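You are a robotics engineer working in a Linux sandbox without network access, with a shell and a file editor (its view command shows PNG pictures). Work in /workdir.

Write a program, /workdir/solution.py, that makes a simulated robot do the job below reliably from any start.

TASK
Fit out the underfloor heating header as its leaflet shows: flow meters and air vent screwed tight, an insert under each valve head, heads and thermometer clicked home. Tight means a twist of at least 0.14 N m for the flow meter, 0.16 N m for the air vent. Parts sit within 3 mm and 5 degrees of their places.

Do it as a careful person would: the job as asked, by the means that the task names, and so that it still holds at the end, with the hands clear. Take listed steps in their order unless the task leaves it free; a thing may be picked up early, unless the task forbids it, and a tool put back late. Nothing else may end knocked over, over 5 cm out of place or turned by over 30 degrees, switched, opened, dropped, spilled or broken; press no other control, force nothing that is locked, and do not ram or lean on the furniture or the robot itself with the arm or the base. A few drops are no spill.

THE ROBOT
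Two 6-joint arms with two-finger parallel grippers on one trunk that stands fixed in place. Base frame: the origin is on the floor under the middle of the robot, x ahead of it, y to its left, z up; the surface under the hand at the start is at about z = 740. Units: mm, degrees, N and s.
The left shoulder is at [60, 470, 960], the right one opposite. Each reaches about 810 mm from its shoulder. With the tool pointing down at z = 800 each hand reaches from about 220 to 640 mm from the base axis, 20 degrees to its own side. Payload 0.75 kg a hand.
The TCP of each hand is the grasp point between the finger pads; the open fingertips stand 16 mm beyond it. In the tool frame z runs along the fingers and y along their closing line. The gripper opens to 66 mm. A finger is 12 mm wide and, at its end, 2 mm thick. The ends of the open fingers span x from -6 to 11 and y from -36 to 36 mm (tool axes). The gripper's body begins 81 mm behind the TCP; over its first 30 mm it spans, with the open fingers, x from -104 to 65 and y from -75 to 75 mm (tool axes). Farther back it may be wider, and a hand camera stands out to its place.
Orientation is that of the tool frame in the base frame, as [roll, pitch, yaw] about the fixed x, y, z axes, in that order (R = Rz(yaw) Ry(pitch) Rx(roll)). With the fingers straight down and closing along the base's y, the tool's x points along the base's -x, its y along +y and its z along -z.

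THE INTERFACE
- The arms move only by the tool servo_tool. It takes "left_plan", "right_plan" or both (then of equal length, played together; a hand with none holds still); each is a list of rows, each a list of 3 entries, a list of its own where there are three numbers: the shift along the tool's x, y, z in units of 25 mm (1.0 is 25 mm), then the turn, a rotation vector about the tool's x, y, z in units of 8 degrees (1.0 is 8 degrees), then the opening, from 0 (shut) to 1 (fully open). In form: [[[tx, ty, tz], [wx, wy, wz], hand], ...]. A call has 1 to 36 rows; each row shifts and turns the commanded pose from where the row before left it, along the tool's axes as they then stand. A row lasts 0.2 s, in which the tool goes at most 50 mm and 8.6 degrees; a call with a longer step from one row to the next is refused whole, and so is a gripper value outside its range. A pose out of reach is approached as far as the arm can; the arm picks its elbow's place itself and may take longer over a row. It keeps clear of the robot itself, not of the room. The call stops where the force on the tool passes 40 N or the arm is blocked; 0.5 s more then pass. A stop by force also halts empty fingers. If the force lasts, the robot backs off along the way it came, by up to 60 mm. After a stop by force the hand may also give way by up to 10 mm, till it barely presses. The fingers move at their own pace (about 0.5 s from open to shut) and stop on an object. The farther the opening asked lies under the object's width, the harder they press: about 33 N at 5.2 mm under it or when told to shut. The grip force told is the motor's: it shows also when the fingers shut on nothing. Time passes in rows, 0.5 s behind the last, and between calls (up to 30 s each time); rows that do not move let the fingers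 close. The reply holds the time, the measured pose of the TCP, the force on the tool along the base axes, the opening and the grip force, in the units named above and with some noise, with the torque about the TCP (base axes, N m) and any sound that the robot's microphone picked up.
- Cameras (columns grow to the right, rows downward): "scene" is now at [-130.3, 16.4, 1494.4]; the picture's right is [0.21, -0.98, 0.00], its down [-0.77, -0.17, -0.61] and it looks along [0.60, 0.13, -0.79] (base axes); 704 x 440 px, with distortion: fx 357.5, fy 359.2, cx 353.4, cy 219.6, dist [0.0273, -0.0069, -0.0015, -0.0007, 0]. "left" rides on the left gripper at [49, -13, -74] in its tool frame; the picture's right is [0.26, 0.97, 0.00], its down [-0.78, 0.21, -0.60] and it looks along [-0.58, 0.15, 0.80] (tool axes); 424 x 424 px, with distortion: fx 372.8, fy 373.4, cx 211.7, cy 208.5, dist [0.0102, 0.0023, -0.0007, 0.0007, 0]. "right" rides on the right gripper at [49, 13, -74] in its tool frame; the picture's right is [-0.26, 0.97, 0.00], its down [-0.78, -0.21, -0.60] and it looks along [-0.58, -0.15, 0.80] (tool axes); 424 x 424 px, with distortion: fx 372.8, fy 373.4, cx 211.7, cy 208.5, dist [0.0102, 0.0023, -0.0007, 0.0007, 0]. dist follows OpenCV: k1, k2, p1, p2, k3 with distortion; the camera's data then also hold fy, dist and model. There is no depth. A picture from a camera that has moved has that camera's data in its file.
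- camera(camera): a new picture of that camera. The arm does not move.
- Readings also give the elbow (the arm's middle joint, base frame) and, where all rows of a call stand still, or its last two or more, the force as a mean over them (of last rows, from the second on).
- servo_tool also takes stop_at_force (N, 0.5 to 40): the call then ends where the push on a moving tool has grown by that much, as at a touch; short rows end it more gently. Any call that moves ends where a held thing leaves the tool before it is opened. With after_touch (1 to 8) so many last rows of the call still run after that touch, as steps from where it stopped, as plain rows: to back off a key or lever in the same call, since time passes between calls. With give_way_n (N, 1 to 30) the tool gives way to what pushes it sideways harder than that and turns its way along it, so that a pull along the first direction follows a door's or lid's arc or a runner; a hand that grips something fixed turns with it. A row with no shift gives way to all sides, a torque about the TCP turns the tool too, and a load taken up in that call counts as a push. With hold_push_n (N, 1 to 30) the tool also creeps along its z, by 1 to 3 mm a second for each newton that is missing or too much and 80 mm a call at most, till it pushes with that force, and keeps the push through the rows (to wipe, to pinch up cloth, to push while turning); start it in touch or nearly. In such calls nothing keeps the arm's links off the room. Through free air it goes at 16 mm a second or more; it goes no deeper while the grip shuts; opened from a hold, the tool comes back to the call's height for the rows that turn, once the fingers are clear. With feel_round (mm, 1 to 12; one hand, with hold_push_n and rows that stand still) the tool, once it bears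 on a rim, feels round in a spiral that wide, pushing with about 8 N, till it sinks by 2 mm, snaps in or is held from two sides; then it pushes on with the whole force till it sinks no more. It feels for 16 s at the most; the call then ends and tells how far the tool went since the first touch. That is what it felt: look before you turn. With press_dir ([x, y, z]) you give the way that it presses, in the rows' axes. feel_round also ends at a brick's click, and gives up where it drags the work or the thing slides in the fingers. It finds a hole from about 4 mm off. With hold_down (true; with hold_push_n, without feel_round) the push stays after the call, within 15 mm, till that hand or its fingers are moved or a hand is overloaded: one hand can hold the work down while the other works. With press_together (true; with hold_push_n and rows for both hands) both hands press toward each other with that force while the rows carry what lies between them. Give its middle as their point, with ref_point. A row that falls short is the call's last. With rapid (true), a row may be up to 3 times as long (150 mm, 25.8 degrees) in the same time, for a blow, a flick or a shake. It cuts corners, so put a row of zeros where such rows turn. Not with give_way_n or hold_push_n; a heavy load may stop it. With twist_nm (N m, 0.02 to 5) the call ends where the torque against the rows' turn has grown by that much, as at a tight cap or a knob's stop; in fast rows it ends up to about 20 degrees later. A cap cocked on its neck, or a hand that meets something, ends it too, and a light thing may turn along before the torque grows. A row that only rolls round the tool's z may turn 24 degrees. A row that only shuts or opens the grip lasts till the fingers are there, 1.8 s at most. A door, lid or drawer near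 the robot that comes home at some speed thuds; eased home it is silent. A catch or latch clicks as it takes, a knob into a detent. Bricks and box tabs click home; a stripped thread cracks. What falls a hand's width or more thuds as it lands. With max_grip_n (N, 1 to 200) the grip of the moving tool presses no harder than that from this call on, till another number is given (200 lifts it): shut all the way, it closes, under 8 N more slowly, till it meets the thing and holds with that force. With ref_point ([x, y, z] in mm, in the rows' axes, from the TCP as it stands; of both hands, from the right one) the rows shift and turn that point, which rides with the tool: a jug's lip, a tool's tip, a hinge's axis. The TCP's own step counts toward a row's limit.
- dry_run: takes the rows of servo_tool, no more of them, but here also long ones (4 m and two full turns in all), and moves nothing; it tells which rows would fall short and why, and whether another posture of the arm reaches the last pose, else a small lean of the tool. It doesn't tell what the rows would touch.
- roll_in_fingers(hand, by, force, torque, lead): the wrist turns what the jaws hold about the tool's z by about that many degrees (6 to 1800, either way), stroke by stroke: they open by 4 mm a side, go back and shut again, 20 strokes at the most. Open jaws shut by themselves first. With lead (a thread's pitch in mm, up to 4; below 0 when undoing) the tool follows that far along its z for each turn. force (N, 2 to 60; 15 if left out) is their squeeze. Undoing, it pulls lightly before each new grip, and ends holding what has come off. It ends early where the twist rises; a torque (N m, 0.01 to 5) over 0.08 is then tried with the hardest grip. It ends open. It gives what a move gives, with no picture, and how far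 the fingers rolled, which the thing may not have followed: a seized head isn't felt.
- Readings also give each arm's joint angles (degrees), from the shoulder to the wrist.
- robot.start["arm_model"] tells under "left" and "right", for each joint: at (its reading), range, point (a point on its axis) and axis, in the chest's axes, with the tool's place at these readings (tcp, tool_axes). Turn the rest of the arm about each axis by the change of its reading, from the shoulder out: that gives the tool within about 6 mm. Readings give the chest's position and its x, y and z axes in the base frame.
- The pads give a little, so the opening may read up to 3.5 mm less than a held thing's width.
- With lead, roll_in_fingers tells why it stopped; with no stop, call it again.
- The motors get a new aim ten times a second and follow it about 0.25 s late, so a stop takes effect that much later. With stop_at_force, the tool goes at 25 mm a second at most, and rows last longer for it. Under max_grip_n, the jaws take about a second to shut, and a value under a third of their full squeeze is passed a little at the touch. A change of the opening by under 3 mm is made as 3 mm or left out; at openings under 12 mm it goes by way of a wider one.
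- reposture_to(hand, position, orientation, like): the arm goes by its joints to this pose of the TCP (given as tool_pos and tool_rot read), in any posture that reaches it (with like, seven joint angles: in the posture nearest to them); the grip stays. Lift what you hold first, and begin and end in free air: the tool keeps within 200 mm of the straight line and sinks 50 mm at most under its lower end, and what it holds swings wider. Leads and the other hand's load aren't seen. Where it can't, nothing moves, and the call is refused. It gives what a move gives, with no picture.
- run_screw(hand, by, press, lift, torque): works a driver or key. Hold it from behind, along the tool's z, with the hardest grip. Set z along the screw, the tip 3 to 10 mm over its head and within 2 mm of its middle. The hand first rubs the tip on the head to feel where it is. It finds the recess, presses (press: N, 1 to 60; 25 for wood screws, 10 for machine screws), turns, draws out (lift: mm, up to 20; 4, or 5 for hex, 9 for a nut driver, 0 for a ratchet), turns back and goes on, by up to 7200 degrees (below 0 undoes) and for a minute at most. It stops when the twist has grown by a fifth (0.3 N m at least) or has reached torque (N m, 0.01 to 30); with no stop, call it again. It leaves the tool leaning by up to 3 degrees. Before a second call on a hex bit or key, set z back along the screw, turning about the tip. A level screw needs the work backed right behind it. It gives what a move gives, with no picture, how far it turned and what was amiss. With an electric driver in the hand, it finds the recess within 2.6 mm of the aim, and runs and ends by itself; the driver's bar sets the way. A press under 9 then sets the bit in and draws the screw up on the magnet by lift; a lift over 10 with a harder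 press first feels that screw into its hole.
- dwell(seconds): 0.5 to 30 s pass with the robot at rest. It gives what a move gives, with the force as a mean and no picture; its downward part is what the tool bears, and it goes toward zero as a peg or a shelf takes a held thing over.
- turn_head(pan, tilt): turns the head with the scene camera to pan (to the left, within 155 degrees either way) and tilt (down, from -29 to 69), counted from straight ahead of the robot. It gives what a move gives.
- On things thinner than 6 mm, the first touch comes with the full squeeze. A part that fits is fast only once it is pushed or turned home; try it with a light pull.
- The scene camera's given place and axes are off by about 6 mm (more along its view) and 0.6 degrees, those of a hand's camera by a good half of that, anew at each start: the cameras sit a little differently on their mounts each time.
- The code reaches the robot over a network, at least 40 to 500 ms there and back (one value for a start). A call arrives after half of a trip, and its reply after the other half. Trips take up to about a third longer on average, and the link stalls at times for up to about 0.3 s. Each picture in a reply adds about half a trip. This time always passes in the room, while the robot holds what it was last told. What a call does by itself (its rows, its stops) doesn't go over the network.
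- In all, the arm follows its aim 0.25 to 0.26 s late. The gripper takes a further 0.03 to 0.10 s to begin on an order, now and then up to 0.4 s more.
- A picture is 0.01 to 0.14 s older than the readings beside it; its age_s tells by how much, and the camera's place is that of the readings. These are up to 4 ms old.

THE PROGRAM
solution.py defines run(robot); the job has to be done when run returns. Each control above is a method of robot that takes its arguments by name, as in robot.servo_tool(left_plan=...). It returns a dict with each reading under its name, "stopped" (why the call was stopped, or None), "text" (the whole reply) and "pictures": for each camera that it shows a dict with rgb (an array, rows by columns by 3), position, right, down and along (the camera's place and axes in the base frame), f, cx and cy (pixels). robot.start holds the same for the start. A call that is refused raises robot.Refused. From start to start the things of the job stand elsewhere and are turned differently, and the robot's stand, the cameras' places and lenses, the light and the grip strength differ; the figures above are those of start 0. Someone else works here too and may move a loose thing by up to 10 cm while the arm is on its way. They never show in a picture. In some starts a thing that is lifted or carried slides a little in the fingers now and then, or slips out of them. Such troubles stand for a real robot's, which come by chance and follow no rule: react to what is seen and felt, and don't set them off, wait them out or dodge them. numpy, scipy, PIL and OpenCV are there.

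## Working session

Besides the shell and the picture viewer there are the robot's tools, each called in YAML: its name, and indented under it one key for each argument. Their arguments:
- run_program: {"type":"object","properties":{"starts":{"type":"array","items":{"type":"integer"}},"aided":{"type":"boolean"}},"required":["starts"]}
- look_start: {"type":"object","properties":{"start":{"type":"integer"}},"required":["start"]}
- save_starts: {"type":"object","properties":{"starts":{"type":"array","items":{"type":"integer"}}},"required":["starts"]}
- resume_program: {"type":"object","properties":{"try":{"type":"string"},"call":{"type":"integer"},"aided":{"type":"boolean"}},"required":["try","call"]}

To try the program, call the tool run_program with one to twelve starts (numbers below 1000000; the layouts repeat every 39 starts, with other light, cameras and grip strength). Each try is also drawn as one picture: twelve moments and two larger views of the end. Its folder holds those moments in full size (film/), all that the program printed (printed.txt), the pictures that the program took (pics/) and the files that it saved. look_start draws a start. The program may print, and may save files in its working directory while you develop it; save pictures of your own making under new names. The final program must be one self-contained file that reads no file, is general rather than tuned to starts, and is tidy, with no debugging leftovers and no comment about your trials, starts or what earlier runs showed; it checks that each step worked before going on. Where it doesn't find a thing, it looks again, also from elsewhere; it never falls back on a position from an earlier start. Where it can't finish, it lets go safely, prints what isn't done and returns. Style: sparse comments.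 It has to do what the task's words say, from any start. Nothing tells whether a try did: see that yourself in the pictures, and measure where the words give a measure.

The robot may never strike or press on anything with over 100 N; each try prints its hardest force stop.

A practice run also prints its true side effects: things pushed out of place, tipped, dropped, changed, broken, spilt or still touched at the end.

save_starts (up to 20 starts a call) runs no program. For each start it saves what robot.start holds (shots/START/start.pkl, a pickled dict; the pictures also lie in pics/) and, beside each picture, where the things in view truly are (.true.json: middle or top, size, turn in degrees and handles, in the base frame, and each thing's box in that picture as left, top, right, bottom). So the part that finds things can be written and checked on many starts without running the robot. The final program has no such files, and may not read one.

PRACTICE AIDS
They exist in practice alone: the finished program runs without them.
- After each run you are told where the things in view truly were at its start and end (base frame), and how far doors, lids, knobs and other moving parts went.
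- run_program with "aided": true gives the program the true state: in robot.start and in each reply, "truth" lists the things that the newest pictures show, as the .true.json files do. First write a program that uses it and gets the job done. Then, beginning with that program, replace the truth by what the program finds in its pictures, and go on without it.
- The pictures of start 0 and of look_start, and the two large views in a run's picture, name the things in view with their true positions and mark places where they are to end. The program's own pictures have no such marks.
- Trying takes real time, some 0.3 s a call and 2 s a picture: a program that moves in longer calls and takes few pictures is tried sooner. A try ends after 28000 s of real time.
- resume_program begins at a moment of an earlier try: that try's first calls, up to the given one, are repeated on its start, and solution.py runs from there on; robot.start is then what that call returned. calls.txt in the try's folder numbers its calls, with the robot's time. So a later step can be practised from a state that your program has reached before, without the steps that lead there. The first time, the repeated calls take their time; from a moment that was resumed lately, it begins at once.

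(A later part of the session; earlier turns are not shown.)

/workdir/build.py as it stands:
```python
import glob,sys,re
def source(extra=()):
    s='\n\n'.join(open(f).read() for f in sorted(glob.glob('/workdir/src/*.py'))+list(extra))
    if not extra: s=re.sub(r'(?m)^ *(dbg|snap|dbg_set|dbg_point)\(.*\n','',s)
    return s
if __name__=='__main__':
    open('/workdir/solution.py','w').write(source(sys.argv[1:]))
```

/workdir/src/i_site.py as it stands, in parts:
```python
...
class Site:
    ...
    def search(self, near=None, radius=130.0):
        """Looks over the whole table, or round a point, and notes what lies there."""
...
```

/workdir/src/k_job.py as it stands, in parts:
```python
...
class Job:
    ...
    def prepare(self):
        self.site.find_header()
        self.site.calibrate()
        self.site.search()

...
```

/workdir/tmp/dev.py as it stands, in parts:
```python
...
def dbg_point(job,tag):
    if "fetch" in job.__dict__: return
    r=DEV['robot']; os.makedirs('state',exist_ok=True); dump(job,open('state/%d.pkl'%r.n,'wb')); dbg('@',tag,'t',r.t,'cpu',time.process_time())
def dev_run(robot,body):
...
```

run_program:
  starts: [312,313,314,315,317,318,319,320,321,322,323,324]

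```text
start 312: the program ran to its end; ended at 2458 s after 1068 calls; force stops 0; side effects: none; picture: runs/033_start312/film.png
truly, at the start (base frame, mm): valve insert middle [618.0, 460.0, 758.0], turned -131.0 degrees; valve insert middle [414.0, 86.0, 758.0], turned 119.0 degrees; valve insert middle [377.0, 31.0, 758.0], turned -17.0 degrees; flow meter middle [363.0, 222.0, 753.0], turned -13.0 degrees; valve head middle [462.0, -134.0, 760.0], turned 82.0 degrees; flow meter middle [368.0, 329.0, 753.0], turned -38.0 degrees; valve head middle [329.0, 136.0, 760.0], turned -175.0 degrees; flow meter middle [365.0, 422.0, 753.0], turned -91.0 degrees; valve head middle [338.0, -113.0, 760.0], turned 18.0 degrees; air vent middle [583.0, -107.0, 756.0], turned -100.0 degrees; thermometer middle [373.0, -292.0, 755.0], turned 123.0 degrees; drilled block middle [477.0, 338.0, 750.0], turned -90.0 degrees; drilled block middle [557.0, -186.0, 751.0], turned -90.0 degrees; leaflet middle [721.0, 70.0, 873.0], turned -90.0 degrees; small flush button middle [402.0, 590.0, 752.0], turned -90.0 degrees
truly, at the end (base frame, mm): valve insert middle [465.0, 45.0, 822.0], turned -5.0 degrees; flow meter middle [549.0, 155.0, 844.0], turned 169.0 degrees; valve head middle [465.0, 155.0, 837.0], turned -135.0 degrees; flow meter middle [549.0, 100.0, 844.0], turned 109.0 degrees; valve head middle [465.0, 100.0, 837.0], turned -143.0 degrees; flow meter middle [549.0, 45.0, 844.0], turned 108.0 degrees; valve head middle [465.0, 45.0, 837.0], turned -105.0 degrees; air vent middle [549.0, -25.0, 844.0], turned -116.0 degrees; thermometer middle [465.0, -25.0, 821.0], turned -90.0 degrees; red tray middle [462.0, -480.0, 752.0], turned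 -90.0 degrees; drilled block middle [477.0, 338.0, 750.0], turned -90.0 degrees; small flush button middle [402.0, 590.0, 752.0], turned -90.0 degrees; large flush button middle [477.0, 590.0, 752.0], turned -90.0 degrees; button bezel middle [397.0, 701.0, 746.0], turned -90.0 degrees; drilled block middle [556.0, -186.0, 751.0], turned -89.0 degrees; green push rod middle [567.0, 642.0, 781.0], turned -90.0 degrees
truly, parts that move: bench vice jaw slides from 0 (shut) to 80 (open) mm: 0 at the start, 0 to 0 on the way, 0 at the end
The header is fitted out.

start 313: the program ran to its end; ended at 2840 s after 1201 calls; force stops 5, the hardest at 44 N; side effects: none; picture: runs/033_start313/film.png
truly, at the start (base frame, mm): valve insert middle [626.0, 207.0, 758.0], turned -136.0 degrees; valve insert middle [405.0, -9.0, 758.0], turned 76.0 degrees; valve insert middle [438.0, 310.0, 758.0], turned 66.0 degrees; flow meter middle [577.0, 140.0, 753.0], turned -171.0 degrees; valve head middle [511.0, -444.0, 760.0], turned 113.0 degrees; flow meter middle [460.0, 59.0, 757.0], turned -153.0 degrees; valve head middle [521.0, -357.0, 760.0], turned -18.0 degrees; flow meter middle [689.0, 318.0, 753.0], turned 73.0 degrees; valve head middle [523.0, -256.0, 760.0], turned 69.0 degrees; air vent middle [386.0, -150.0, 756.0], turned 45.0 degrees; thermometer middle [403.0, -226.0, 755.0], turned 94.0 degrees; drilled block middle [607.0, -285.0, 751.0], turned -90.0 degrees; drilled block middle [527.0, 238.0, 750.0], turned -90.0 degrees; red tray middle [512.0, -580.0, 752.0], turned -90.0 degrees
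truly, at the end (base frame, mm): valve insert middle [516.0, 55.0, 822.0], turned -98.0 degrees; valve insert middle [515.0, 0.0, 822.0], turned 1.0 degrees; flow meter middle [599.0, 55.0, 844.0], turned 98.0 degrees; valve head middle [515.0, -55.0, 837.0], turned -126.0 degrees; flow meter middle [599.0, -55.0, 844.0], turned -178.0 degrees; valve head middle [515.0, 55.0, 837.0], turned -139.0 degrees; flow meter middle [599.0, 0.0, 844.0], turned 156.0 degrees; valve head middle [515.0, 0.0, 837.0], turned -160.0 degrees; air vent middle [599.0, -125.0, 844.0], turned -128.0 degrees; thermometer middle [515.0, -125.0, 821.0], turned -90.0 degrees; small flush button middle [452.0, 490.0, 752.0], turned -90.0 degrees; large flush button middle [527.0, 490.0, 752.0], turned -90.0 degrees; button bezel middle [447.0, 601.0, 746.0], turned -90.0 degrees; red tray middle [512.0, -580.0, 752.0], turned -90.0 degrees; drilled block middle [527.0, 238.0, 750.0], turned -90.0 degrees; black bridge middle [532.0, 595.0, 748.0], turned -90.0 degrees
truly, parts that move: press tool jaw turns from 0 (shut) to 85 (open) degrees: -0 at the start, -0 to -0 on the way, -0 at the end
The header is fitted out.

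start 314: the program ran to its end; ended at 2560 s after 1175 calls; force stops 13, the hardest at 40 N; side effects: none; picture: runs/033_start314/film.png
truly, at the start (base frame, mm): valve insert middle [394.0, 273.0, 758.0], turned -95.0 degrees; valve insert middle [755.0, 269.0, 758.0], turned -171.0 degrees; valve insert middle [413.0, 101.0, 758.0], turned 152.0 degrees; flow meter middle [642.0, 246.0, 753.0], turned -131.0 degrees; valve head middle [401.0, -122.0, 760.0], turned 68.0 degrees; flow meter middle [634.0, 146.0, 753.0], turned 2.0 degrees; valve head middle [447.0, -353.0, 760.0], turned -116.0 degrees; flow meter middle [453.0, 31.0, 756.0], turned -119.0 degrees; valve head middle [389.0, -204.0, 760.0], turned 30.0 degrees; air vent middle [724.0, -369.0, 756.0], turned -119.0 degrees; thermometer middle [536.0, -401.0, 755.0], turned 164.0 degrees; drilled block middle [527.0, 238.0, 750.0], turned -90.0 degrees; leaflet middle [771.0, -30.0, 873.0], turned -90.0 degrees
truly, at the end (base frame, mm): valve insert middle [516.0, -55.0, 822.0], turned 147.0 degrees; valve insert middle [515.0, 55.0, 822.0], turned 139.0 degrees; valve insert middle [515.0, -1.0, 822.0], turned 86.0 degrees; flow meter middle [599.0, -55.0, 844.0], turned 107.0 degrees; valve head middle [515.0, -55.0, 837.0], turned -112.0 degrees; flow meter middle [599.0, 55.0, 844.0], turned 176.0 degrees; valve head middle [515.0, 0.0, 837.0], turned -156.0 degrees; flow meter middle [599.0, 0.0, 844.0], turned 123.0 degrees; valve head middle [515.0, 55.0, 837.0], turned -132.0 degrees; air vent middle [599.0, -125.0, 844.0], turned -88.0 degrees; thermometer middle [515.0, -125.0, 821.0], turned -91.0 degrees; small flush button middle [452.0, 490.0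, 752.0], turned -90.0 degrees; large flush button middle [527.0, 490.0, 752.0], turned -90.0 degrees; button bezel middle [447.0, 601.0, 746.0], turned -90.0 degrees; drilled block middle [527.0, 238.0, 750.0], turned -90.0 degrees; red tray middle [512.0, -580.0, 752.0], turned -90.0 degrees
truly, parts that move: bench vice screw bar turns from 0 (shut) to 200 (open) degrees: 0 at the start, 0 to 0 on the way, 0 at the end; bench vice jaw slides from 0 (shut) to 80 (open) mm: 0 at the start, 0 to 0 on the way, 0 at the end
The header is fitted out.

start 315: the program ran to its end; ended at 2413 s after 1099 calls; force stops 0; side effects: none; picture: runs/033_start315/film.png
truly, at the start (base frame, mm): valve insert middle [685.0, 273.0, 758.0], turned -145.0 degrees; valve insert middle [331.0, 75.0, 758.0], turned -90.0 degrees; valve insert middle [386.0, -138.0, 758.0], turned -145.0 degrees; flow meter middle [383.0, 8.0, 753.0], turned -115.0 degrees; valve head middle [720.0, -269.0, 760.0], turned -76.0 degrees; flow meter middle [652.0, 385.0, 753.0], turned -63.0 degrees; valve head middle [361.0, -85.0, 760.0], turned 2.0 degrees; flow meter middle [321.0, 156.0, 753.0], turned 126.0 degrees; valve head middle [424.0, -211.0, 760.0], turned -55.0 degrees; air vent middle [332.0, -219.0, 756.0], turned 143.0 degrees; thermometer middle [528.0, -312.0, 753.0], turned 103.0 degrees; drilled block middle [538.0, -237.0, 751.0], turned -92.0 degrees; drilled block middle [477.0, 288.0, 750.0], turned -90.0 degrees; red tray middle [462.0, -530.0, 752.0], turned -90.0 degrees
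truly, at the end (base frame, mm): valve insert middle [465.0, 105.0, 822.0], turned 163.0 degrees; valve insert middle [465.0, -5.0, 822.0], turned -16.0 degrees; valve insert middle [465.0, 50.0, 822.0], turned -134.0 degrees; flow meter middle [549.0, -5.0, 844.0], turned -109.0 degrees; valve head middle [465.0, -5.0, 837.0], turned -86.0 degrees; flow meter middle [549.0, 105.0, 844.0], turned -148.0 degrees; valve head middle [465.0, 50.0, 837.0], turned -154.0 degrees; flow meter middle [549.0, 50.0, 844.0], turned 149.0 degrees; valve head middle [465.0, 105.0, 837.0], turned -100.0 degrees; air vent middle [549.0, -75.0, 844.0], turned 149.0 degrees; thermometer middle [465.0, -75.0, 821.0], turned -91.0 degrees; small flush button middle [402.0, 540.0, 752.0], turned -90.0 degrees; red tray middle [462.0, -530.0, 752.0], turned -90.0 degrees; drilled block middle [477.0, 288.0, 750.0], turned -90.0 degrees; large flush button middle [477.0, 540.0, 752.0], turned -90.0 degrees; button bezel middle [397.0, 651.0, 746.0], turned -90.0 degrees
truly, parts that move: element tester range dial turns from 0 (shut) to 150 (open) degrees: 0 at the start, 0 to 0 on the way, 0 at the end; press tool jaw turns from 0 (shut) to 85 (open) degrees: -0 at the start, -0 to -0 on the way, -0 at the end
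The header is fitted out.

start 317: the program ran to its end; ended at 2634 s after 1064 calls; force stops 1, the hardest at 40 N; side effects: none; picture: runs/033_start317/film.png
truly, at the start (base frame, mm): valve insert middle [580.0, 273.0, 758.0], turned 108.0 degrees; valve insert middle [298.0, 23.0, 758.0], turned 145.0 degrees; valve insert middle [310.0, -48.0, 758.0], turned -115.0 degrees; flow meter middle [632.0, 196.0, 753.0], turned 65.0 degrees; valve head middle [611.0, -341.0, 760.0], turned -62.0 degrees; flow meter middle [354.0, 41.0, 753.0], turned -102.0 degrees; valve head middle [451.0, -481.0, 760.0], turned -11.0 degrees; flow meter middle [310.0, 229.0, 753.0], turned 59.0 degrees; valve head middle [607.0, -426.0, 760.0], turned -11.0 degrees; air vent middle [372.0, -329.0, 756.0], turned 59.0 degrees; thermometer middle [297.0, -118.0, 755.0], turned 7.0 degrees; drilled block middle [427.0, 188.0, 750.0], turned -90.0 degrees; drilled block middle [507.0, -335.0, 751.0], turned -90.0 degrees; leaflet middle [671.0, -80.0, 873.0], turned -90.0 degrees; red tray middle [412.0, -630.0, 752.0], turned -90.0 degrees
truly, at the end (base frame, mm): valve insert middle [415.0, -50.0, 822.0], turned 149.0 degrees; valve insert middle [415.0, -106.0, 822.0], turned -147.0 degrees; valve insert middle [415.0, 5.0, 822.0], turned -122.0 degrees; flow meter middle [499.0, -50.0, 844.0], turned 120.0 degrees; valve head middle [415.0, -105.0, 837.0], turned -50.0 degrees; flow meter middle [499.0, 5.0, 844.0], turned 83.0 degrees; valve head middle [415.0, 5.0, 837.0], turned -167.0 degrees; flow meter middle [499.0, -105.0, 844.0], turned 81.0 degrees; valve head middle [415.0, -50.0, 837.0], turned -164.0 degrees; air vent middle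 [499.0, -175.0, 844.0], turned -52.0 degrees; thermometer middle [415.0, -175.0, 821.0], turned -90.0 degrees; small flush button middle [352.0, 440.0, 752.0], turned -90.0 degrees; large flush button middle [427.0, 440.0, 752.0], turned -90.0 degrees; button bezel middle [347.0, 551.0, 746.0], turned -90.0 degrees; blue push rod middle [517.0, 446.0, 781.0], turned -90.0 degrees; green push rod middle [517.0, 492.0, 781.0], turned -90.0 degrees
truly, parts that move: press tool jaw turns from 0 (shut) to 85 (open) degrees: -0 at the start, -0 to -0 on the way, -0 at the end; bench vice screw bar turns from 0 (shut) to 200 (open) degrees: 0 at the start, 0 to 0 on the way, 0 at the end
The header is fitted out.

start 318: the program ran to its end; ended at 2524 s after 1046 calls; force stops 5, the hardest at 40 N; side effects: none; picture: runs/033_start318/film.png
truly, at the start (base frame, mm): valve insert middle [585.0, 192.0, 758.0], turned 45.0 degrees; valve insert middle [315.0, 82.0, 758.0], turned 52.0 degrees; valve insert middle [378.0, 101.0, 758.0], turned -71.0 degrees; flow meter middle [620.0, 354.0, 753.0], turned 163.0 degrees; valve head middle [477.0, -366.0, 760.0], turned -69.0 degrees; flow meter middle [364.0, 223.0, 753.0], turned -107.0 degrees; valve head middle [366.0, -211.0, 760.0], turned 147.0 degrees; flow meter middle [325.0, 320.0, 753.0], turned 93.0 degrees; valve head middle [366.0, 7.0, 760.0], turned -172.0 degrees; air vent middle [465.0, -214.0, 756.0], turned -120.0 degrees; thermometer middle [642.0, -253.0, 755.0], turned -80.0 degrees; drilled block middle [557.0, -235.0, 751.0], turned -90.0 degrees; drilled block middle [477.0, 288.0, 750.0], turned -90.0 degrees; leaflet middle [721.0, 20.0, 873.0], turned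 -90.0 degrees; red tray middle [462.0, -530.0, 752.0], turned -90.0 degrees
truly, at the end (base frame, mm): valve insert middle [465.0, 105.0, 822.0], turned 40.0 degrees; valve insert middle [465.0, -5.0, 822.0], turned 127.0 degrees; valve insert middle [465.0, 51.0, 822.0], turned -73.0 degrees; flow meter middle [549.0, 105.0, 844.0], turned 85.0 degrees; valve head middle [465.0, 50.0, 837.0], turned -106.0 degrees; flow meter middle [549.0, 50.0, 844.0], turned -179.0 degrees; valve head middle [465.0, 105.0, 837.0], turned -143.0 degrees; flow meter middle [549.0, -5.0, 844.0], turned 152.0 degrees; valve head middle [465.0, -5.0, 837.0], turned -4.0 degrees; air vent middle [549.0, -75.0, 844.0], turned -121.0 degrees; thermometer middle [465.0, -75.0, 821.0], turned -90.0 degrees; small flush button middle [402.0, 540.0, 752.0], turned -90.0 degrees; red tray middle [462.0, -530.0, 752.0], turned -90.0 degrees; drilled block middle [477.0, 288.0, 750.0], turned -90.0 degrees; large flush button middle [477.0, 540.0, 752.0], turned -90.0 degrees; button bezel middle [397.0, 651.0, 746.0], turned -90.0 degrees
truly, parts that move: element tester range dial turns from 0 (shut) to 150 (open) degrees: 0 at the start, 0 to 0 on the way, 0 at the end; bench vice screw bar turns from 0 (shut) to 200 (open) degrees: 0 at the start, 0 to 0 on the way, 0 at the end; bench vice jaw slides from 0 (shut) to 80 (open) mm: 0 at the start, 0 to 0 on the way, 0 at the end
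valve head 2: the valve head is not in the hand
The header is fitted out.

start 319: the program ran to its end; ended at 2477 s after 1108 calls; force stops 5, the hardest at 40 N; side effects: none; picture: runs/033_start319/film.png
truly, at the start (base frame, mm): valve insert middle [368.0, 314.0, 758.0], turned -56.0 degrees; valve insert middle [366.0, -28.0, 758.0], turned 145.0 degrees; valve insert middle [582.0, 187.0, 758.0], turned -104.0 degrees; flow meter middle [325.0, 173.0, 753.0], turned 91.0 degrees; valve head middle [310.0, -55.0, 760.0], turned 96.0 degrees; flow meter middle [462.0, 299.0, 753.0], turned -8.0 degrees; valve head middle [395.0, -417.0, 760.0], turned 139.0 degrees; flow meter middle [351.0, 249.0, 753.0], turned 168.0 degrees; valve head middle [422.0, -322.0, 760.0], turned 47.0 degrees; air vent middle [366.0, -200.0, 756.0], turned -151.0 degrees; thermometer middle [543.0, -498.0, 755.0], turned 8.0 degrees; drilled block middle [477.0, 188.0, 750.0], turned -90.0 degrees; drilled block middle [557.0, -335.0, 751.0], turned -90.0 degrees
truly, at the end (base frame, mm): valve insert middle [465.0, -105.0, 822.0], turned -1.0 degrees; valve insert middle [465.0, -50.0, 822.0], turned -159.0 degrees; valve insert middle [465.0, 5.0, 822.0], turned -110.0 degrees; flow meter middle [549.0, -105.0, 844.0], turned 140.0 degrees; valve head middle [465.0, -105.0, 837.0], turned -107.0 degrees; flow meter middle [549.0, -50.0, 844.0], turned 126.0 degrees; valve head middle [465.0, 5.0, 837.0], turned -171.0 degrees; flow meter middle [549.0, 5.0, 844.0], turned 75.0 degrees; valve head middle [465.0, -50.0, 837.0], turned -101.0 degrees; air vent middle [549.0, -175.0, 844.0], turned -108.0 degrees; thermometer middle [465.0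, -175.0, 821.0], turned -90.0 degrees; small flush button middle [402.0, 440.0, 752.0], turned -90.0 degrees; large flush button middle [477.0, 440.0, 752.0], turned -90.0 degrees; button bezel middle [397.0, 551.0, 746.0], turned -90.0 degrees; black bridge middle [482.0, 545.0, 748.0], turned -90.0 degrees; blue push rod middle [567.0, 446.0, 781.0], turned -90.0 degrees
truly, parts that move: bench vice screw bar turns from 0 (shut) to 200 (open) degrees: 0 at the start, 0 to 0 on the way, 0 at the end; bench vice jaw slides from 0 (shut) to 80 (open) mm: 0 at the start, 0 to 0 on the way, 0 at the end
The header is fitted out.

start 320: the program ran to its end; ended at 3206 s after 1222 calls; force stops 4, the hardest at 40 N; side effects: none; picture: runs/033_start320/film.png
truly, at the start (base frame, mm): valve insert middle [319.0, 44.0, 758.0], turned 120.0 degrees; valve insert middle [389.0, 138.0, 758.0], turned 104.0 degrees; valve insert middle [316.0, 277.0, 758.0], turned -33.0 degrees; flow meter middle [389.0, 44.0, 752.0], turned -122.0 degrees; valve head middle [463.0, -385.0, 760.0], turned 97.0 degrees; flow meter middle [366.0, 201.0, 753.0], turned -2.0 degrees; valve head middle [347.0, -254.0, 760.0], turned -19.0 degrees; flow meter middle [384.0, -90.0, 753.0], turned 76.0 degrees; valve head middle [364.0, -333.0, 760.0], turned -154.0 degrees; air vent middle [316.0, -42.0, 756.0], turned 40.0 degrees; thermometer middle [546.0, -198.0, 755.0], turned 101.0 degrees; drilled block middle [477.0, 238.0, 750.0], turned -90.0 degrees; leaflet middle [721.0, -30.0, 873.0], turned -90.0 degrees; drilled block middle [557.0, -285.0, 751.0], turned -90.0 degrees
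truly, at the end (base frame, mm): valve insert middle [466.0, 0.0, 822.0], turned -171.0 degrees; valve insert middle [465.0, 55.0, 822.0], turned 86.0 degrees; flow meter middle [549.0, 0.0, 844.0], turned 108.0 degrees; valve head middle [465.0, -55.0, 837.0], turned 0.0 degrees; flow meter middle [549.0, -55.0, 844.0], turned 90.0 degrees; valve head middle [465.0, 0.0, 837.0], turned -104.0 degrees; flow meter middle [549.0, 55.0, 844.0], turned 135.0 degrees; valve head middle [465.0, 55.0, 837.0], turned -172.0 degrees; air vent middle [549.0, -125.0, 844.0], turned -75.0 degrees; thermometer middle [465.0, -125.0, 821.0], turned -90.0 degrees; small flush button middle [402.0, 490.0, 752.0], turned -90.0 degrees; large flush button middle [477.0, 490.0, 752.0], turned -90.0 degrees; button bezel middle [397.0, 601.0, 746.0], turned -90.0 degrees; drilled block middle [477.0, 238.0, 750.0], turned -90.0 degrees; red tray middle [462.0, -580.0, 752.0], turned -90.0 degrees; blue push rod middle [567.0, 496.0, 781.0], turned -90.0 degrees
truly, parts that move: bench vice screw bar turns from 0 (shut) to 200 (open) degrees: 0 at the start, 0 to 0 on the way, 0 at the end; bench vice jaw slides from 0 (shut) to 80 (open) mm: 0 at the start, 0 to 0 on the way, 0 at the end
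valve head 1: the valve head is not in the hand
The header is fitted out.

start 321: the program ran to its end; ended at 2671 s after 1135 calls; force stops 1, the hardest at 40 N; side effects: none; picture: runs/033_start321/film.png
truly, at the start (base frame, mm): valve insert middle [274.0, 277.0, 758.0], turned -24.0 degrees; valve insert middle [342.0, 271.0, 759.0], turned -31.0 degrees; valve insert middle [525.0, 292.0, 758.0], turned -8.0 degrees; flow meter middle [542.0, 388.0, 753.0], turned -36.0 degrees; valve head middle [376.0, -228.0, 760.0], turned -16.0 degrees; flow meter middle [311.0, 169.0, 753.0], turned -132.0 degrees; valve head middle [600.0, -200.0, 760.0], turned 165.0 degrees; flow meter middle [553.0, 491.0, 753.0], turned 127.0 degrees; valve head middle [286.0, -31.0, 760.0], turned 159.0 degrees; air vent middle [363.0, -155.0, 756.0], turned -45.0 degrees; thermometer middle [537.0, -286.0, 755.0], turned 18.0 degrees; drilled block middle [507.0, -185.0, 751.0], turned -90.0 degrees; leaflet middle [671.0, 70.0, 873.0], turned -90.0 degrees; drilled block middle [395.0, 361.0, 750.0], turned -89.0 degrees; red tray middle [412.0, -480.0, 752.0], turned -90.0 degrees
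truly, at the end (base frame, mm): valve insert middle [415.0, 100.0, 822.0], turned 90.0 degrees; valve insert middle [415.0, 155.0, 822.0], turned 170.0 degrees; valve insert middle [415.0, 45.0, 822.0], turned 62.0 degrees; flow meter middle [499.0, 100.0, 844.0], turned 112.0 degrees; valve head middle [415.0, 155.0, 837.0], turned -105.0 degrees; flow meter middle [499.0, 45.0, 844.0], turned 128.0 degrees; valve head middle [415.0, 45.0, 837.0], turned -141.0 degrees; flow meter middle [499.0, 155.0, 844.0], turned 113.0 degrees; valve head middle [415.0, 100.0, 837.0], turned -170.0 degrees; air vent middle [499.0, -25.0, 844.0], turned -159.0 degrees; thermometer middle [415.0, -25.0, 821.0], turned -92.0 degrees; drilled block middle [395.0, 361.0, 750.0], turned -89.0 degrees; red tray middle [412.0, -480.0, 752.0], turned -90.0 degrees; small flush button middle [352.0, 590.0, 752.0], turned -90.0 degrees; large flush button middle [427.0, 590.0, 752.0], turned -90.0 degrees; blue push rod middle [517.0, 596.0, 781.0], turned -90.0 degrees
truly, parts that move: press tool jaw turns from 0 (shut) to 85 (open) degrees: -0 at the start, -0 to -0 on the way, -0 at the end; press tool start button slides from 0 (shut) to 4 (open) mm: -0 at the start, -0 to -0 on the way, -0 at the end; bench vice screw bar turns from 0 (shut) to 200 (open) degrees: 0 at the start, 0 to 0 on the way, 0 at the end; bench vice jaw slides from 0 (shut) to 80 (open) mm: 0 at the start, 0 to 0 on the way, 0 at the end
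flow meter 1: the flow meter is not in the hand
The header is fitted out.

start 322: the program ran to its end; ended at 2514 s after 1047 calls; force stops 2, the hardest at 40 N; side effects: none; picture: runs/033_start322/film.png
truly, at the start (base frame, mm): valve insert middle [596.0, 243.0, 758.0], turned 46.0 degrees; valve insert middle [575.0, 361.0, 758.0], turned -108.0 degrees; valve insert middle [378.0, 85.0, 758.0], turned -16.0 degrees; flow meter middle [329.0, 310.0, 753.0], turned 156.0 degrees; valve head middle [299.0, -30.0, 760.0], turned -139.0 degrees; flow meter middle [571.0, 155.0, 753.0], turned 19.0 degrees; valve head middle [478.0, -252.0, 760.0], turned -177.0 degrees; flow meter middle [385.0, -12.0, 753.0], turned 148.0 degrees; valve head middle [432.0, -353.0, 760.0], turned 108.0 degrees; air vent middle [354.0, -120.0, 756.0], turned 159.0 degrees; thermometer middle [315.0, -147.0, 755.0], turned 44.0 degrees; drilled block middle [477.0, 238.0, 750.0], turned -90.0 degrees; drilled block middle [557.0, -285.0, 751.0], turned -90.0 degrees; red tray middle [462.0, -580.0, 752.0], turned -90.0 degrees; leaflet middle [721.0, -30.0, 873.0], turned -90.0 degrees; small flush button middle [402.0, 490.0, 752.0], turned -90.0 degrees
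truly, at the end (base frame, mm): flow meter middle [549.0, 0.0, 844.0], turned 151.0 degrees; valve head middle [465.0, -55.0, 837.0], turned -170.0 degrees; flow meter middle [549.0, 55.0, 844.0], turned 161.0 degrees; valve head middle [465.0, 0.0, 837.0], turned -165.0 degrees; flow meter middle [549.0, -55.0, 844.0], turned 112.0 degrees; valve head middle [465.0, 55.0, 837.0], turned -158.0 degrees; air vent middle [549.0, -125.0, 844.0], turned 79.0 degrees; thermometer middle [465.0, -125.0, 821.0], turned -89.0 degrees; small flush button middle [402.0, 490.0, 752.0], turned -90.0 degrees; large flush button middle [477.0, 490.0, 752.0], turned -90.0 degrees; button bezel middle [397.0, 601.0, 746.0], turned -90.0 degrees; drilled block middle [477.0, 238.0, 750.0], turned -90.0 degrees; red tray middle [462.0, -580.0, 752.0], turned -90.0 degrees; blue push rod middle [567.0, 496.0, 781.0], turned -90.0 degrees; black bridge middle [482.0, 595.0, 748.0], turned -90.0 degrees; green push rod middle [567.0, 542.0, 781.0], turned -90.0 degrees
truly, parts that move: bench vice screw bar turns from 0 (shut) to 200 (open) degrees: 0 at the start, 0 to 0 on the way, 0 at the end; bench vice jaw slides from 0 (shut) to 80 (open) mm: 0 at the start, 0 to 0 on the way, 0 at the end
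The header is fitted out.

start 323: the program ran to its end; ended at 3246 s after 1323 calls; force stops 3, the hardest at 40 N; side effects: none; picture: runs/033_start323/film.png
truly, at the start (base frame, mm): valve insert middle [371.0, 5.0, 758.0], turned -173.0 degrees; valve insert middle [321.0, 24.0, 758.0], turned 43.0 degrees; valve insert middle [593.0, 178.0, 758.0], turned -174.0 degrees; flow meter middle [541.0, 90.0, 753.0], turned 7.0 degrees; valve head middle [418.0, -444.0, 760.0], turned 9.0 degrees; flow meter middle [391.0, 106.0, 753.0], turned 92.0 degrees; valve head middle [329.0, -75.0, 760.0], turned -13.0 degrees; flow meter middle [318.0, 261.0, 753.0], turned 103.0 degrees; valve head middle [421.0, -301.0, 760.0], turned 93.0 degrees; air vent middle [397.0, -203.0, 756.0], turned 95.0 degrees; thermometer middle [464.0, -379.0, 755.0], turned 4.0 degrees; drilled block middle [477.0, 188.0, 750.0], turned -90.0 degrees; drilled block middle [557.0, -335.0, 751.0], turned -90.0 degrees; red tray middle [462.0, -630.0, 752.0], turned -90.0 degrees; leaflet middle [721.0, -80.0, 873.0], turned -90.0 degrees
truly, at the end (base frame, mm): flow meter middle [549.0, 5.0, 844.0], turned 124.0 degrees; valve head middle [465.0, -50.0, 837.0], turned -92.0 degrees; flow meter middle [549.0, -50.0, 844.0], turned 125.0 degrees; valve head middle [465.0, -105.0, 837.0], turned -106.0 degrees; flow meter middle [549.0, -105.0, 844.0], turned 121.0 degrees; valve head middle [465.0, 5.0, 837.0], turned -176.0 degrees; air vent middle [397.0, -203.0, 756.0], turned 95.0 degrees; thermometer middle [465.0, -175.0, 821.0], turned -90.0 degrees; small flush button middle [402.0, 440.0, 752.0], turned -90.0 degrees; large flush button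 middle [477.0, 440.0, 752.0], turned -90.0 degrees; button bezel middle [397.0, 551.0, 746.0], turned -90.0 degrees; black bridge middle [482.0, 545.0, 748.0], turned -90.0 degrees; blue push rod middle [567.0, 446.0, 781.0], turned -90.0 degrees; bridge leg middle [567.0, 538.0, 808.0], turned -90.0 degrees; green push rod middle [567.0, 492.0, 781.0], turned -90.0 degrees; drilled block middle [557.0, -335.0, 751.0], turned -90.0 degrees
truly, parts that move: element tester range dial turns from 0 (shut) to 150 (open) degrees: 0 at the start, 0 to 0 on the way, 0 at the end; bench vice screw bar turns from 0 (shut) to 200 (open) degrees: 0 at the start, 0 to 0 on the way, 0 at the end; bench vice jaw slides from 0 (shut) to 80 (open) mm: 0 at the start, 0 to 0 on the way, 0 at the end; press tool jaw turns from 0 (shut) to 85 (open) degrees: -0 at the start, -0 to -0 on the way, -0 at the end
air vent 1: no air vent is found that can be taken
air vent 1: no air vent is found that can be taken
air vent 1: no air vent is found that can be taken
air vent 1: no air vent is found that can be taken
Not done: air vent 1

start 324: the program ran to its end; ended at 2573 s after 1109 calls; force stops 0; side effects: none; picture: runs/033_start324/film.png
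truly, at the start (base frame, mm): valve insert middle [464.0, 145.0, 758.0], turned -25.0 degrees; valve insert middle [352.0, -37.0, 758.0], turned 52.0 degrees; valve insert middle [593.0, 235.0, 758.0], turned -5.0 degrees; flow meter middle [343.0, 157.0, 753.0], turned 140.0 degrees; valve head middle [702.0, -289.0, 760.0], turned -158.0 degrees; flow meter middle [422.0, 360.0, 753.0], turned -161.0 degrees; valve head middle [410.0, -283.0, 760.0], turned 145.0 degrees; flow meter middle [344.0, 92.0, 753.0], turned 165.0 degrees; valve head middle [485.0, -297.0, 760.0], turned -91.0 degrees; air vent middle [491.0, -411.0, 756.0], turned -134.0 degrees; thermometer middle [321.0, -388.0, 755.0], turned 112.0 degrees; drilled block middle [477.0, 238.0, 750.0], turned -90.0 degrees; drilled block middle [557.0, -285.0, 751.0], turned -90.0 degrees; leaflet middle [721.0, -30.0, 873.0], turned -90.0 degrees
truly, at the end (base frame, mm): valve insert middle [465.0, 55.0, 822.0], turned 7.0 degrees; valve insert middle [465.0, -55.0, 822.0], turned -41.0 degrees; valve insert middle [465.0, 0.0, 822.0], turned 52.0 degrees; flow meter middle [549.0, 0.0, 844.0], turned 120.0 degrees; valve head middle [465.0, -55.0, 837.0], turned -101.0 degrees; flow meter middle [549.0, -55.0, 844.0], turned 132.0 degrees; valve head middle [465.0, 55.0, 837.0], turned -163.0 degrees; flow meter middle [549.0, 55.0, 844.0], turned 179.0 degrees; valve head middle [465.0, 0.0, 837.0], turned -160.0 degrees; air vent middle [549.0, -125.0, 844.0], turned -179.0 degrees; thermometer middle [465.0, -125.0, 821.0], turned -92.0 degrees; small flush button middle [402.0, 490.0, 752.0], turned -90.0 degrees; large flush button middle [477.0, 490.0, 752.0], turned -90.0 degrees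; button bezel middle [397.0, 601.0, 746.0], turned -90.0 degrees; drilled block middle [477.0, 238.0, 750.0], turned -90.0 degrees; red tray middle [462.0, -580.0, 752.0], turned -90.0 degrees
truly, parts that move: bench vice screw bar turns from 0 (shut) to 200 (open) degrees: 0 at the start, 0 to 0 on the way, 0 at the end; bench vice jaw slides from 0 (shut) to 80 (open) mm: 0 at the start, 0 to 0 on the way, 0 at the end
The header is fitted out.
```

```bash
cd /workdir && ls runs/033_start323 && ls runs/033_start323/pics | wc -l && ls runs/033_start323/pics | head -8 && head -5 runs/033_start323/calls.txt | cut -c1-300 && cat tmp/dev.py tmp/main.py tmp/vw.py
```

```text
calls.txt
film
film.png
pics
printed.txt
solution.py
580
000_left.json
000_left.png
000_right.json
000_right.png
000_scene.json
000_scene.png
008_left.json
008_left.png
1 1.7 s reposture_to
2 9.4 s servo_tool
3 10.4 s reposture_to
4 13.3 s servo_tool
5 18.2 s servo_tool
import pickle,time,os,traceback,json
np.set_printoptions(suppress=True,linewidth=220,precision=2)
DEV={}
class Tap:
    """dev: logs all calls"""
    def __init__(s,robot,n=0): s._r=robot; s.start=robot.start; s.Refused=robot.Refused; s.log=[]; s.n=n; s.t=0; s.truth=None
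    def __getattr__(s,k):
        f=getattr(s._r,k)
        def g(**a):
            r=f(**a); s.n+=1; s.t=r.get('t',s.t); s.truth=r.get('truth',s.truth)
            s.log.append((s.n,k,a,{x:y for x,y in r.items() if x!='pictures'}))
            if k!='camera':
                extra=[l for l in r['text'].split('\n') if l.strip() and not l.startswith(('t:','left_','right_','left joints','right joints','chest','head pan','truth','stops so far'))]
                if extra: dbg('!!',' | '.join(extra)[:300])
            if s.n>DEV.get('most',3500): raise SystemExit
            return r
        return g
def fmt(x):
    if isinstance(x,(float,np.floating)): return '%.2f'%x
    if isinstance(x,(np.ndarray,list)) and np.ndim(x)==1 and len(x) and not isinstance(x[0],str): return '['+' '.join('%.1f'%v for v in x)+']'
    return str(x)
def dbg(*a):
    if 'log' in DEV: print('%d'%DEV['robot'].n,*map(fmt,a),file=DEV['log'],flush=True)
def dbg_set(o,**k): o.__dict__.update(k)
def named():
    d={k:globals()[k] for k in('HEADER','LEAFLET','BENCH','NEIGHBOURS','STAND')}
    for i,k in enumerate(KINDS): d['k%d'%i]=k; d['p%d'%i]=k.pieces
    for i,k in enumerate(BLOCKS): d['b%d'%i]=k
    return d
def dump(obj,f,light=False):
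    ids={id(v):k for k,v in named().items()}
    class P(pickle.Pickler):
        def persistent_id(s,o):
            if isinstance(o,Tap): return 'robot'
            if isinstance(o,type) and globals().get(o.__name__) is o and o.__module__==Arm.__module__: return 'c:'+o.__name__
            if isinstance(o,np.ndarray) and o.ndim==3 and o.dtype==np.float32 and o.shape[0]>400: return 'none'
            return ids.get(id(o))
    P(f).dump(obj)
def undump(f,robot=None):
    d=named()
    class U(pickle.Unpickler):
        def persistent_load(s,k): return robot if k=='robot' else None if k=='none' else globals()[k[2:]] if k[:2]=='c:' else d[k]
    return U(f).load()
def snap(tag,views,bodies,others=()):
    if 'snaps' in DEV: dump((DEV['robot'].n,tag,views,bodies,others),DEV['snaps']); DEV['snaps'].flush()
def dbg_point(job,tag):
    if "fetch" in job.__dict__: return
    r=DEV['robot']; os.makedirs('state',exist_ok=True); dump(job,open('state/%d.pkl'%r.n,'wb')); dbg('@',tag,'t',r.t,'cpu',time.process_time())
def dev_run(robot,body):
    resumed='arm_model' not in robot.start or robot.start.get('t',0)>0
    cfg=json.load(open('/workdir/tmp/resume.json')) if resumed else {}
    robot=Tap(robot,cfg.get('call',0)); DEV.update(cfg=cfg,robot=robot,log=open('log.txt','w'),snaps=open('snaps.pkl','wb'))
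    try:
        body(undump(open('/workdir/runs/%s/state/%d.pkl'%(cfg['try'],cfg['call']),'rb'),robot) if resumed else Job(robot),resumed)
    except SystemExit: pass
    except Exception:
        dbg(traceback.format_exc()); print(traceback.format_exc()[-600:])
    finally:
        dbg('END t',robot.t,'cpu',time.process_time()); pickle.dump(robot.log,open('log.pkl','wb'))
def run(robot):
    def body(job,resumed):
        if not resumed: job.prepare()
        job.__dict__.setdefault('presses',collections.Counter())
        if job.carry:
            fetch=job.fetch
            def once(kind,index): job.fetch=fetch; del job.__dict__['fetch']; job.carry=held
            held,job.carry=job.carry,None; job.fetch=once
        if resumed and DEV['cfg'].get('parts'):
            left=[DEV['cfg']['parts']]; attempt=Job.attempt
            def counted(self,key):
                attempt(self,key); left[0]-=1
                if not left[0]: raise SystemExit
            Job.attempt=counted
        job.work()
        job.finish()
    dev_run(robot,body)
exec(open('/workdir/tmp/lib.py').read())
_keep=(dbg,snap,dbg_set)
exec(open('/workdir/tmp/dev.py').read())
dbg,snap,dbg_set=_keep
@functools.lru_cache(None)
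def picmap(run):
    f=sorted(glob.glob('/workdir/runs/%s/pics/*.png'%run),key=lambda x:int(os.path.basename(x).split('_')[0]))
    c=[int(l.split()[0]) for l in open('/workdir/runs/%s/calls.txt'%run) if l.split()[-1]=='camera']
    return dict(zip(c[::-1],f[::-1]))
def picture(run,call,name):
    f=picmap(run)[call]; assert name in f
    return cv2.imread(f)[...,::-1]
def revive(run,v):
    if v.rgb is None: v.rgb=cv2.GaussianBlur(picture(run,v.call,v.name).astype(np.float32),(0,0),.6)
    return v
def snaps(run):
    out=[]; f=open('/workdir/runs/%s/snaps.pkl'%run,'rb')
    while True:
        try: out.append(undump(f))
        except (EOFError,pickle.UnpicklingError): return out
def calls(run): return pickle.load(open('/workdir/runs/%s/log.pkl'%run,'rb'))
def show(run,ns,s=1.5,cols=3,raw=False):
    S=snaps(run); ims=[]
    for n in ns:
        here=[x for x in S if x[0]==n]
        for _,tag,views,bodies,others in here[-1:]:
            for v in views:
                revive(run,v)
                if raw: ims.append(overlay(v,[],(),s,text=str(n)))
                ims.append(overlay(v,bodies,[o for o in others],s,text='%d %s'%(v.call,tag)))
    return ims
if __name__=='__main__' and sys.argv[0].endswith('vw.py'):
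    a=sys.argv; opt=dict(x.split('=') for x in a[2:] if '=' in x)
    sheet(show(a[1],[int(x) for x in a[2:] if '=' not in x],float(opt.get('s',1.2)),raw='raw' in opt),int(opt.get('c',3)))
```

View /workdir/runs/033_start323/film.png

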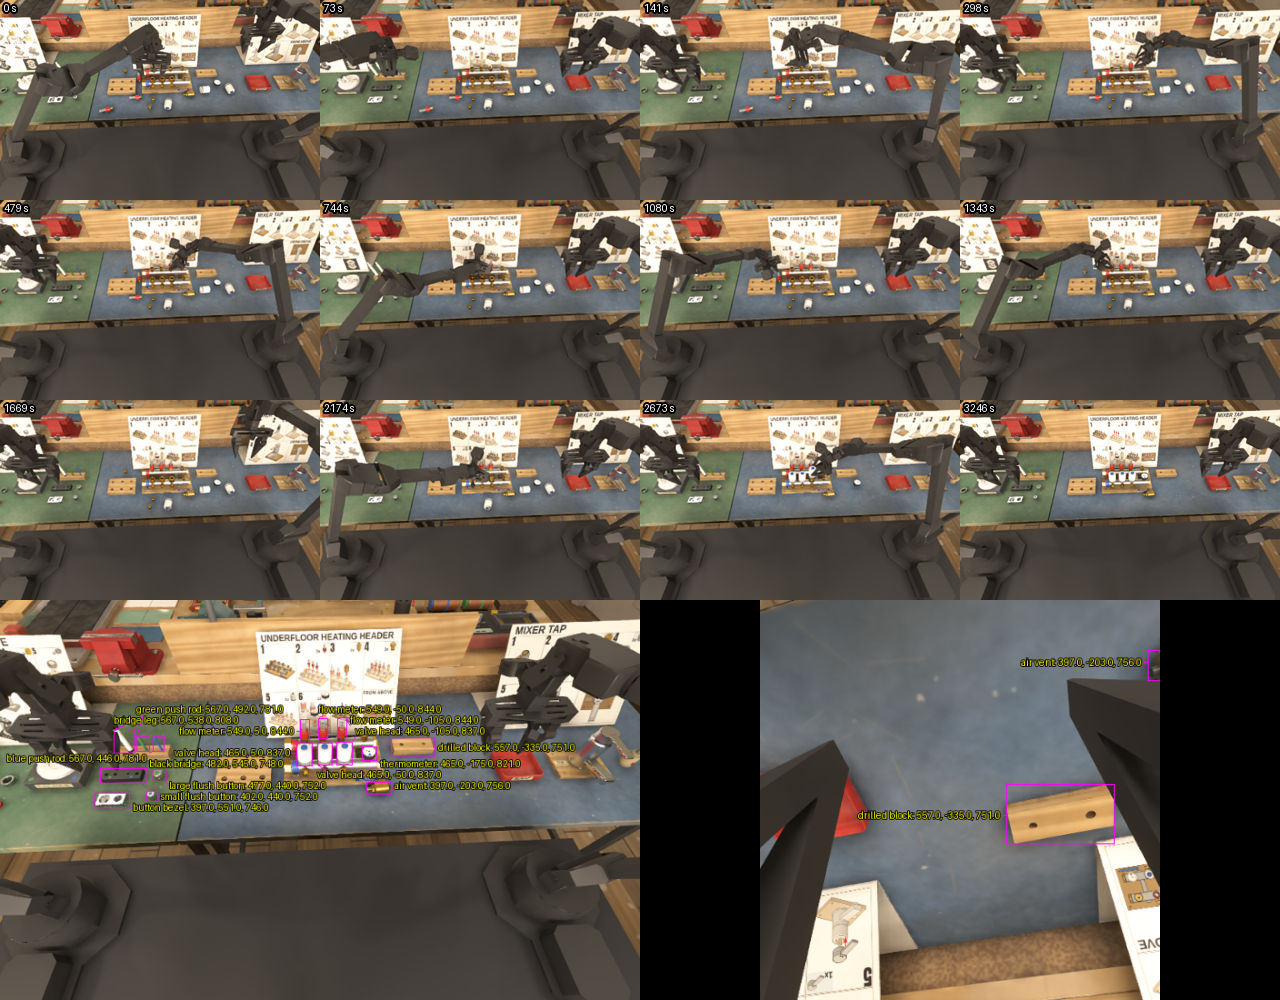

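```bash
cd /workdir && cat > tmp/x_prep.py <<'E'
def run(robot):
    def body(job,resumed):
        job.prepare(); dbg_point(job,'prepared')
        job.site.search(); dbg_point(job,'again')
    dev_run(robot,body)
E
python3 build.py tmp/dev.py tmp/x_prep.py && cat tmp/lib.py | head -60
```

```text
import glob,pickle,sys,time,json,os,warnings
def dbg(*a): pass
def snap(*a): pass
def dbg_set(o,**k): o.__dict__.update(k)
for _f in sorted(glob.glob('/workdir/src/*.py')): exec(compile(open(_f).read(),_f,'exec'))
np.set_printoptions(suppress=True,linewidth=220,precision=2)
def canvas(view,s=2,gamma=.75):
    return cv2.resize((255*np.clip(view.rgb/255,0,1)**gamma).astype(np.uint8),None,fx=s,fy=s,interpolation=cv2.INTER_CUBIC)
def dots(im,uv,s,col=(0,255,0)):
    col=np.broadcast_to(col,(len(uv),3))
    for p,c in zip(uv,col):
        x,y=((p+.5)*s-.5).round().astype(int)
        if 0<=x<im.shape[1]-1 and 0<=y<im.shape[0]-1: im[y:y+1+(s>2.5),x:x+1+(s>2.5)]=c
    return im
def sheet(ims,cols,f='/workdir/tmp/a.png'):
    H=max(i.shape[0] for i in ims);W=max(i.shape[1] for i in ims)
    ims=[cv2.copyMakeBorder(np.ascontiguousarray(i),0,H-i.shape[0],0,W-i.shape[1],0) for i in ims]
    while len(ims)%cols: ims.append(np.zeros((H,W,3),np.uint8))
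    cv2.imwrite(f,np.vstack([np.hstack(ims[i:i+cols]) for i in range(0,len(ims),cols)])[...,::-1])
def overlay(view,bodies,others=(),s=2,rot=True,text=''):
    im=canvas(view,s)
    for b in bodies:
        o=Outline(view,b,[x for x in list(bodies)+list(others) if x is not b],2.0); dots(im,o.uv,s,np.where(o.plain[:,None],(255,0,255),(0,255,0)))
    if rot and im.shape[0]==im.shape[1]: im=im[::-1,::-1].copy()
    cv2.putText(im,text,(3,16),0,.55,(255,255,0),1)
    return im
def mkview(d):
    v=View.__new__(View); v.__dict__.update(d); return v
def trace(log,name,start):
    """per servo call: commanded joints, measured joints, reply"""
    ch=Chain(start['arm_model'][name],start['chest position']); out=[]; C=None
    rd=lambda r:pose(Rotation.from_euler('xyz',r[name+'_tool_rot'],degrees=True).as_matrix(),r[name+'_tool_pos'])
    for i,(k,a,r) in enumerate(log):
        if k=='reposture_to' and a['hand']==name: C=pose(Rotation.from_euler('xyz',a['orientation'],degrees=True).as_matrix(),a['position'])
        elif k=='servo_tool' and name+'_plan' in a:
            for t,w,h in a[name+'_plan']: C=C@twist(np.r_[np.array(t)*25,np.array(w)*8])
        else: continue
        out.append((i,ch.inverse(C),ch.inverse(rd(r)),r,a))
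    return ch,out
def survey_data(s,run='015'):
    x,guess,log,truth,start,cal,H=pickle.load(open(f'/workdir/runs/{run}_start{s}/log.pkl','rb'))
    out=[]; things={}
    for tag,name,d,ang,w,tr in log:
        d=dict(d); d['rgb']=d['rgb'].astype(np.float32); v=mkview(d)
        for t in tr or []: things[tuple(t['centre'])]=t
        if tag!='scene':
            off,m=cal[name=='right']; T=Chain(start['arm_model'][name],start['chest position']).forward(ang+off); v=v.moved(T@m,[Body(fingers(w,-62,.5),T)])
        out.append((tag,v))
    return out,list(things.values()),H,start,cal
S12=[0,1,2,3,8,9,14,15,24,25,29,36]
def gt(s):
    res,blocks,M=pickle.load(open(f'/workdir/tmp/gt{s}.pkl','rb'))
    return [(KINDS[k],T) for k,T,t in res],[Body([box(WOOD,(-b/2,b/2),(-a/2,a/2),(0,h))],T) for (a,b,h),T in blocks],M
```

run_program:
  starts: [323]
  aided: true

```text
start 323: the program ran to its end; ended at 316 s after 102 calls; force stops 0; side effects: none; picture: runs/034_start323/film.png
truly, at the start (base frame, mm): valve insert middle [371.0, 5.0, 758.0], turned -173.0 degrees; valve insert middle [321.0, 24.0, 758.0], turned 43.0 degrees; valve insert middle [593.0, 178.0, 758.0], turned -174.0 degrees; flow meter middle [541.0, 90.0, 753.0], turned 7.0 degrees; valve head middle [418.0, -444.0, 760.0], turned 9.0 degrees; flow meter middle [391.0, 106.0, 753.0], turned 92.0 degrees; valve head middle [329.0, -75.0, 760.0], turned -13.0 degrees; flow meter middle [318.0, 261.0, 753.0], turned 103.0 degrees; valve head middle [421.0, -301.0, 760.0], turned 93.0 degrees; air vent middle [397.0, -203.0, 756.0], turned 95.0 degrees; thermometer middle [464.0, -379.0, 755.0], turned 4.0 degrees; drilled block middle [477.0, 188.0, 750.0], turned -90.0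 degrees; drilled block middle [557.0, -335.0, 751.0], turned -90.0 degrees; red tray middle [462.0, -630.0, 752.0], turned -90.0 degrees; leaflet middle [721.0, -80.0, 873.0], turned -90.0 degrees
truly, at the end (base frame, mm): valve insert middle [371.0, 5.0, 758.0], turned -173.0 degrees; valve insert middle [321.0, 24.0, 758.0], turned 43.0 degrees; valve insert middle [593.0, 178.0, 758.0], turned -174.0 degrees; flow meter middle [541.0, 90.0, 753.0], turned 7.0 degrees; valve head middle [418.0, -444.0, 760.0], turned 9.0 degrees; flow meter middle [391.0, 106.0, 753.0], turned 92.0 degrees; valve head middle [329.0, -75.0, 760.0], turned -13.0 degrees; flow meter middle [318.0, 261.0, 753.0], turned 103.0 degrees; valve head middle [421.0, -301.0, 760.0], turned 93.0 degrees; air vent middle [397.0, -203.0, 756.0], turned 95.0 degrees; thermometer middle [464.0, -379.0, 755.0], turned 4.0 degrees; small flush button middle [402.0, 440.0, 752.0], turned -90.0 degrees; red tray middle [462.0, -630.0, 752.0], turned -90.0 degrees; large flush button middle [477.0, 440.0, 752.0], turned -90.0 degrees; button bezel middle [397.0, 551.0, 746.0], turned -90.0 degrees; drilled block middle [557.0, -335.0, 751.0], turned -90.0 degrees
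truly, parts that move: element tester range dial turns from 0 (shut) to 150 (open) degrees: 0 at the start, 0 to 0 on the way, 0 at the end; bench vice screw bar turns from 0 (shut) to 200 (open) degrees: 0 at the start, 0 to 0 on the way, 0 at the end; bench vice jaw slides from 0 (shut) to 80 (open) mm: 0 at the start, 0 to 0 on the way, 0 at the end
```

```bash
cd /workdir && python3 build.py && export OMP_NUM_THREADS=1 OPENBLAS_NUM_THREADS=1 && cat runs/034_start323/log.txt | cut -c1-170; ls runs/034_start323/state
```

```text
22 calibrated left 7 [1.1 0.5 -0.4 -3.5 -0.9 -2.8] [512.8 -77.6 739.8 0.0 0.0 0.1]
39 calibrated right 7 [0.7 0.0 -0.2 -1.9 -0.9 -1.3] [510.4 -80.1 740.5 0.0 0.0 -0.1]
39 survey 14 0.97
73   new valve head 0.82 [420.9 -443.8 761.8] [-1.0 -0.1 0.0]
73   new valve head 0.81 [331.4 -74.9 760.4] [-1.0 0.2 0.0]
73   new valve head 0.68 [425.5 -301.2 761.4] [0.1 -1.0 -0.0]
73   new flow meter 0.78 [533.6 89.2 752.2] [1.0 0.1 0.0]
73   new flow meter 0.77 [324.4 250.0 753.8] [-0.2 1.0 -0.0]
73   new thermometer 0.75 [467.6 -379.2 762.8] [0.0 0.0 1.0]
73   new flow meter 0.73 [394.5 95.0 752.2] [-0.0 1.0 -0.0]
73   new valve insert 0.87 [324.4 24.4 762.5] [0.0 0.0 1.0]
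73   new valve insert 0.84 [374.5 4.7 762.9] [0.0 -0.0 1.0]
73   new air vent 0.52 [401.1 -207.5 757.0] [0.1 -1.0 -0.0]
73   new valve insert 0.72 [596.5 177.8 763.2] [0.0 -0.0 1.0]
73 @ prepared t 216.60 cpu 31.08
73 survey 13 0.96
102   follow valve head 0.75 -0.87 1.00 [0.7 -0.4 -0.3]
102   follow valve head 0.84 -0.87 1.00 [0.0 0.3 0.2]
102   follow valve head 0.69 -0.72 1.00 [-0.4 -0.2 -0.3]
102   follow flow meter 0.85 -0.89 1.00 [0.0 0.2 0.8]
102   follow flow meter 0.76 -0.73 1.00 [0.0 0.4 -0.0]
102   follow thermometer 0.72 -0.69 1.00 [-0.3 -0.1 0.0]
102   follow flow meter 0.75 -0.76 1.00 [0.4 0.0 0.5]
102   follow valve insert 0.86 -0.84 1.00 [0.4 0.5 0.6]
102   follow valve insert 0.81 -0.77 1.00 [0.7 0.2 0.1]
102   follow air vent 0.50 -0.69 1.00 [-0.3 0.3 -0.1]
102   follow valve insert 0.71 -0.75 1.00 [0.4 -0.0 -0.5]
102 @ again t 315.80 cpu 36.88
102 END t 315.80 cpu 36.88
102.pkl
73.pkl
```

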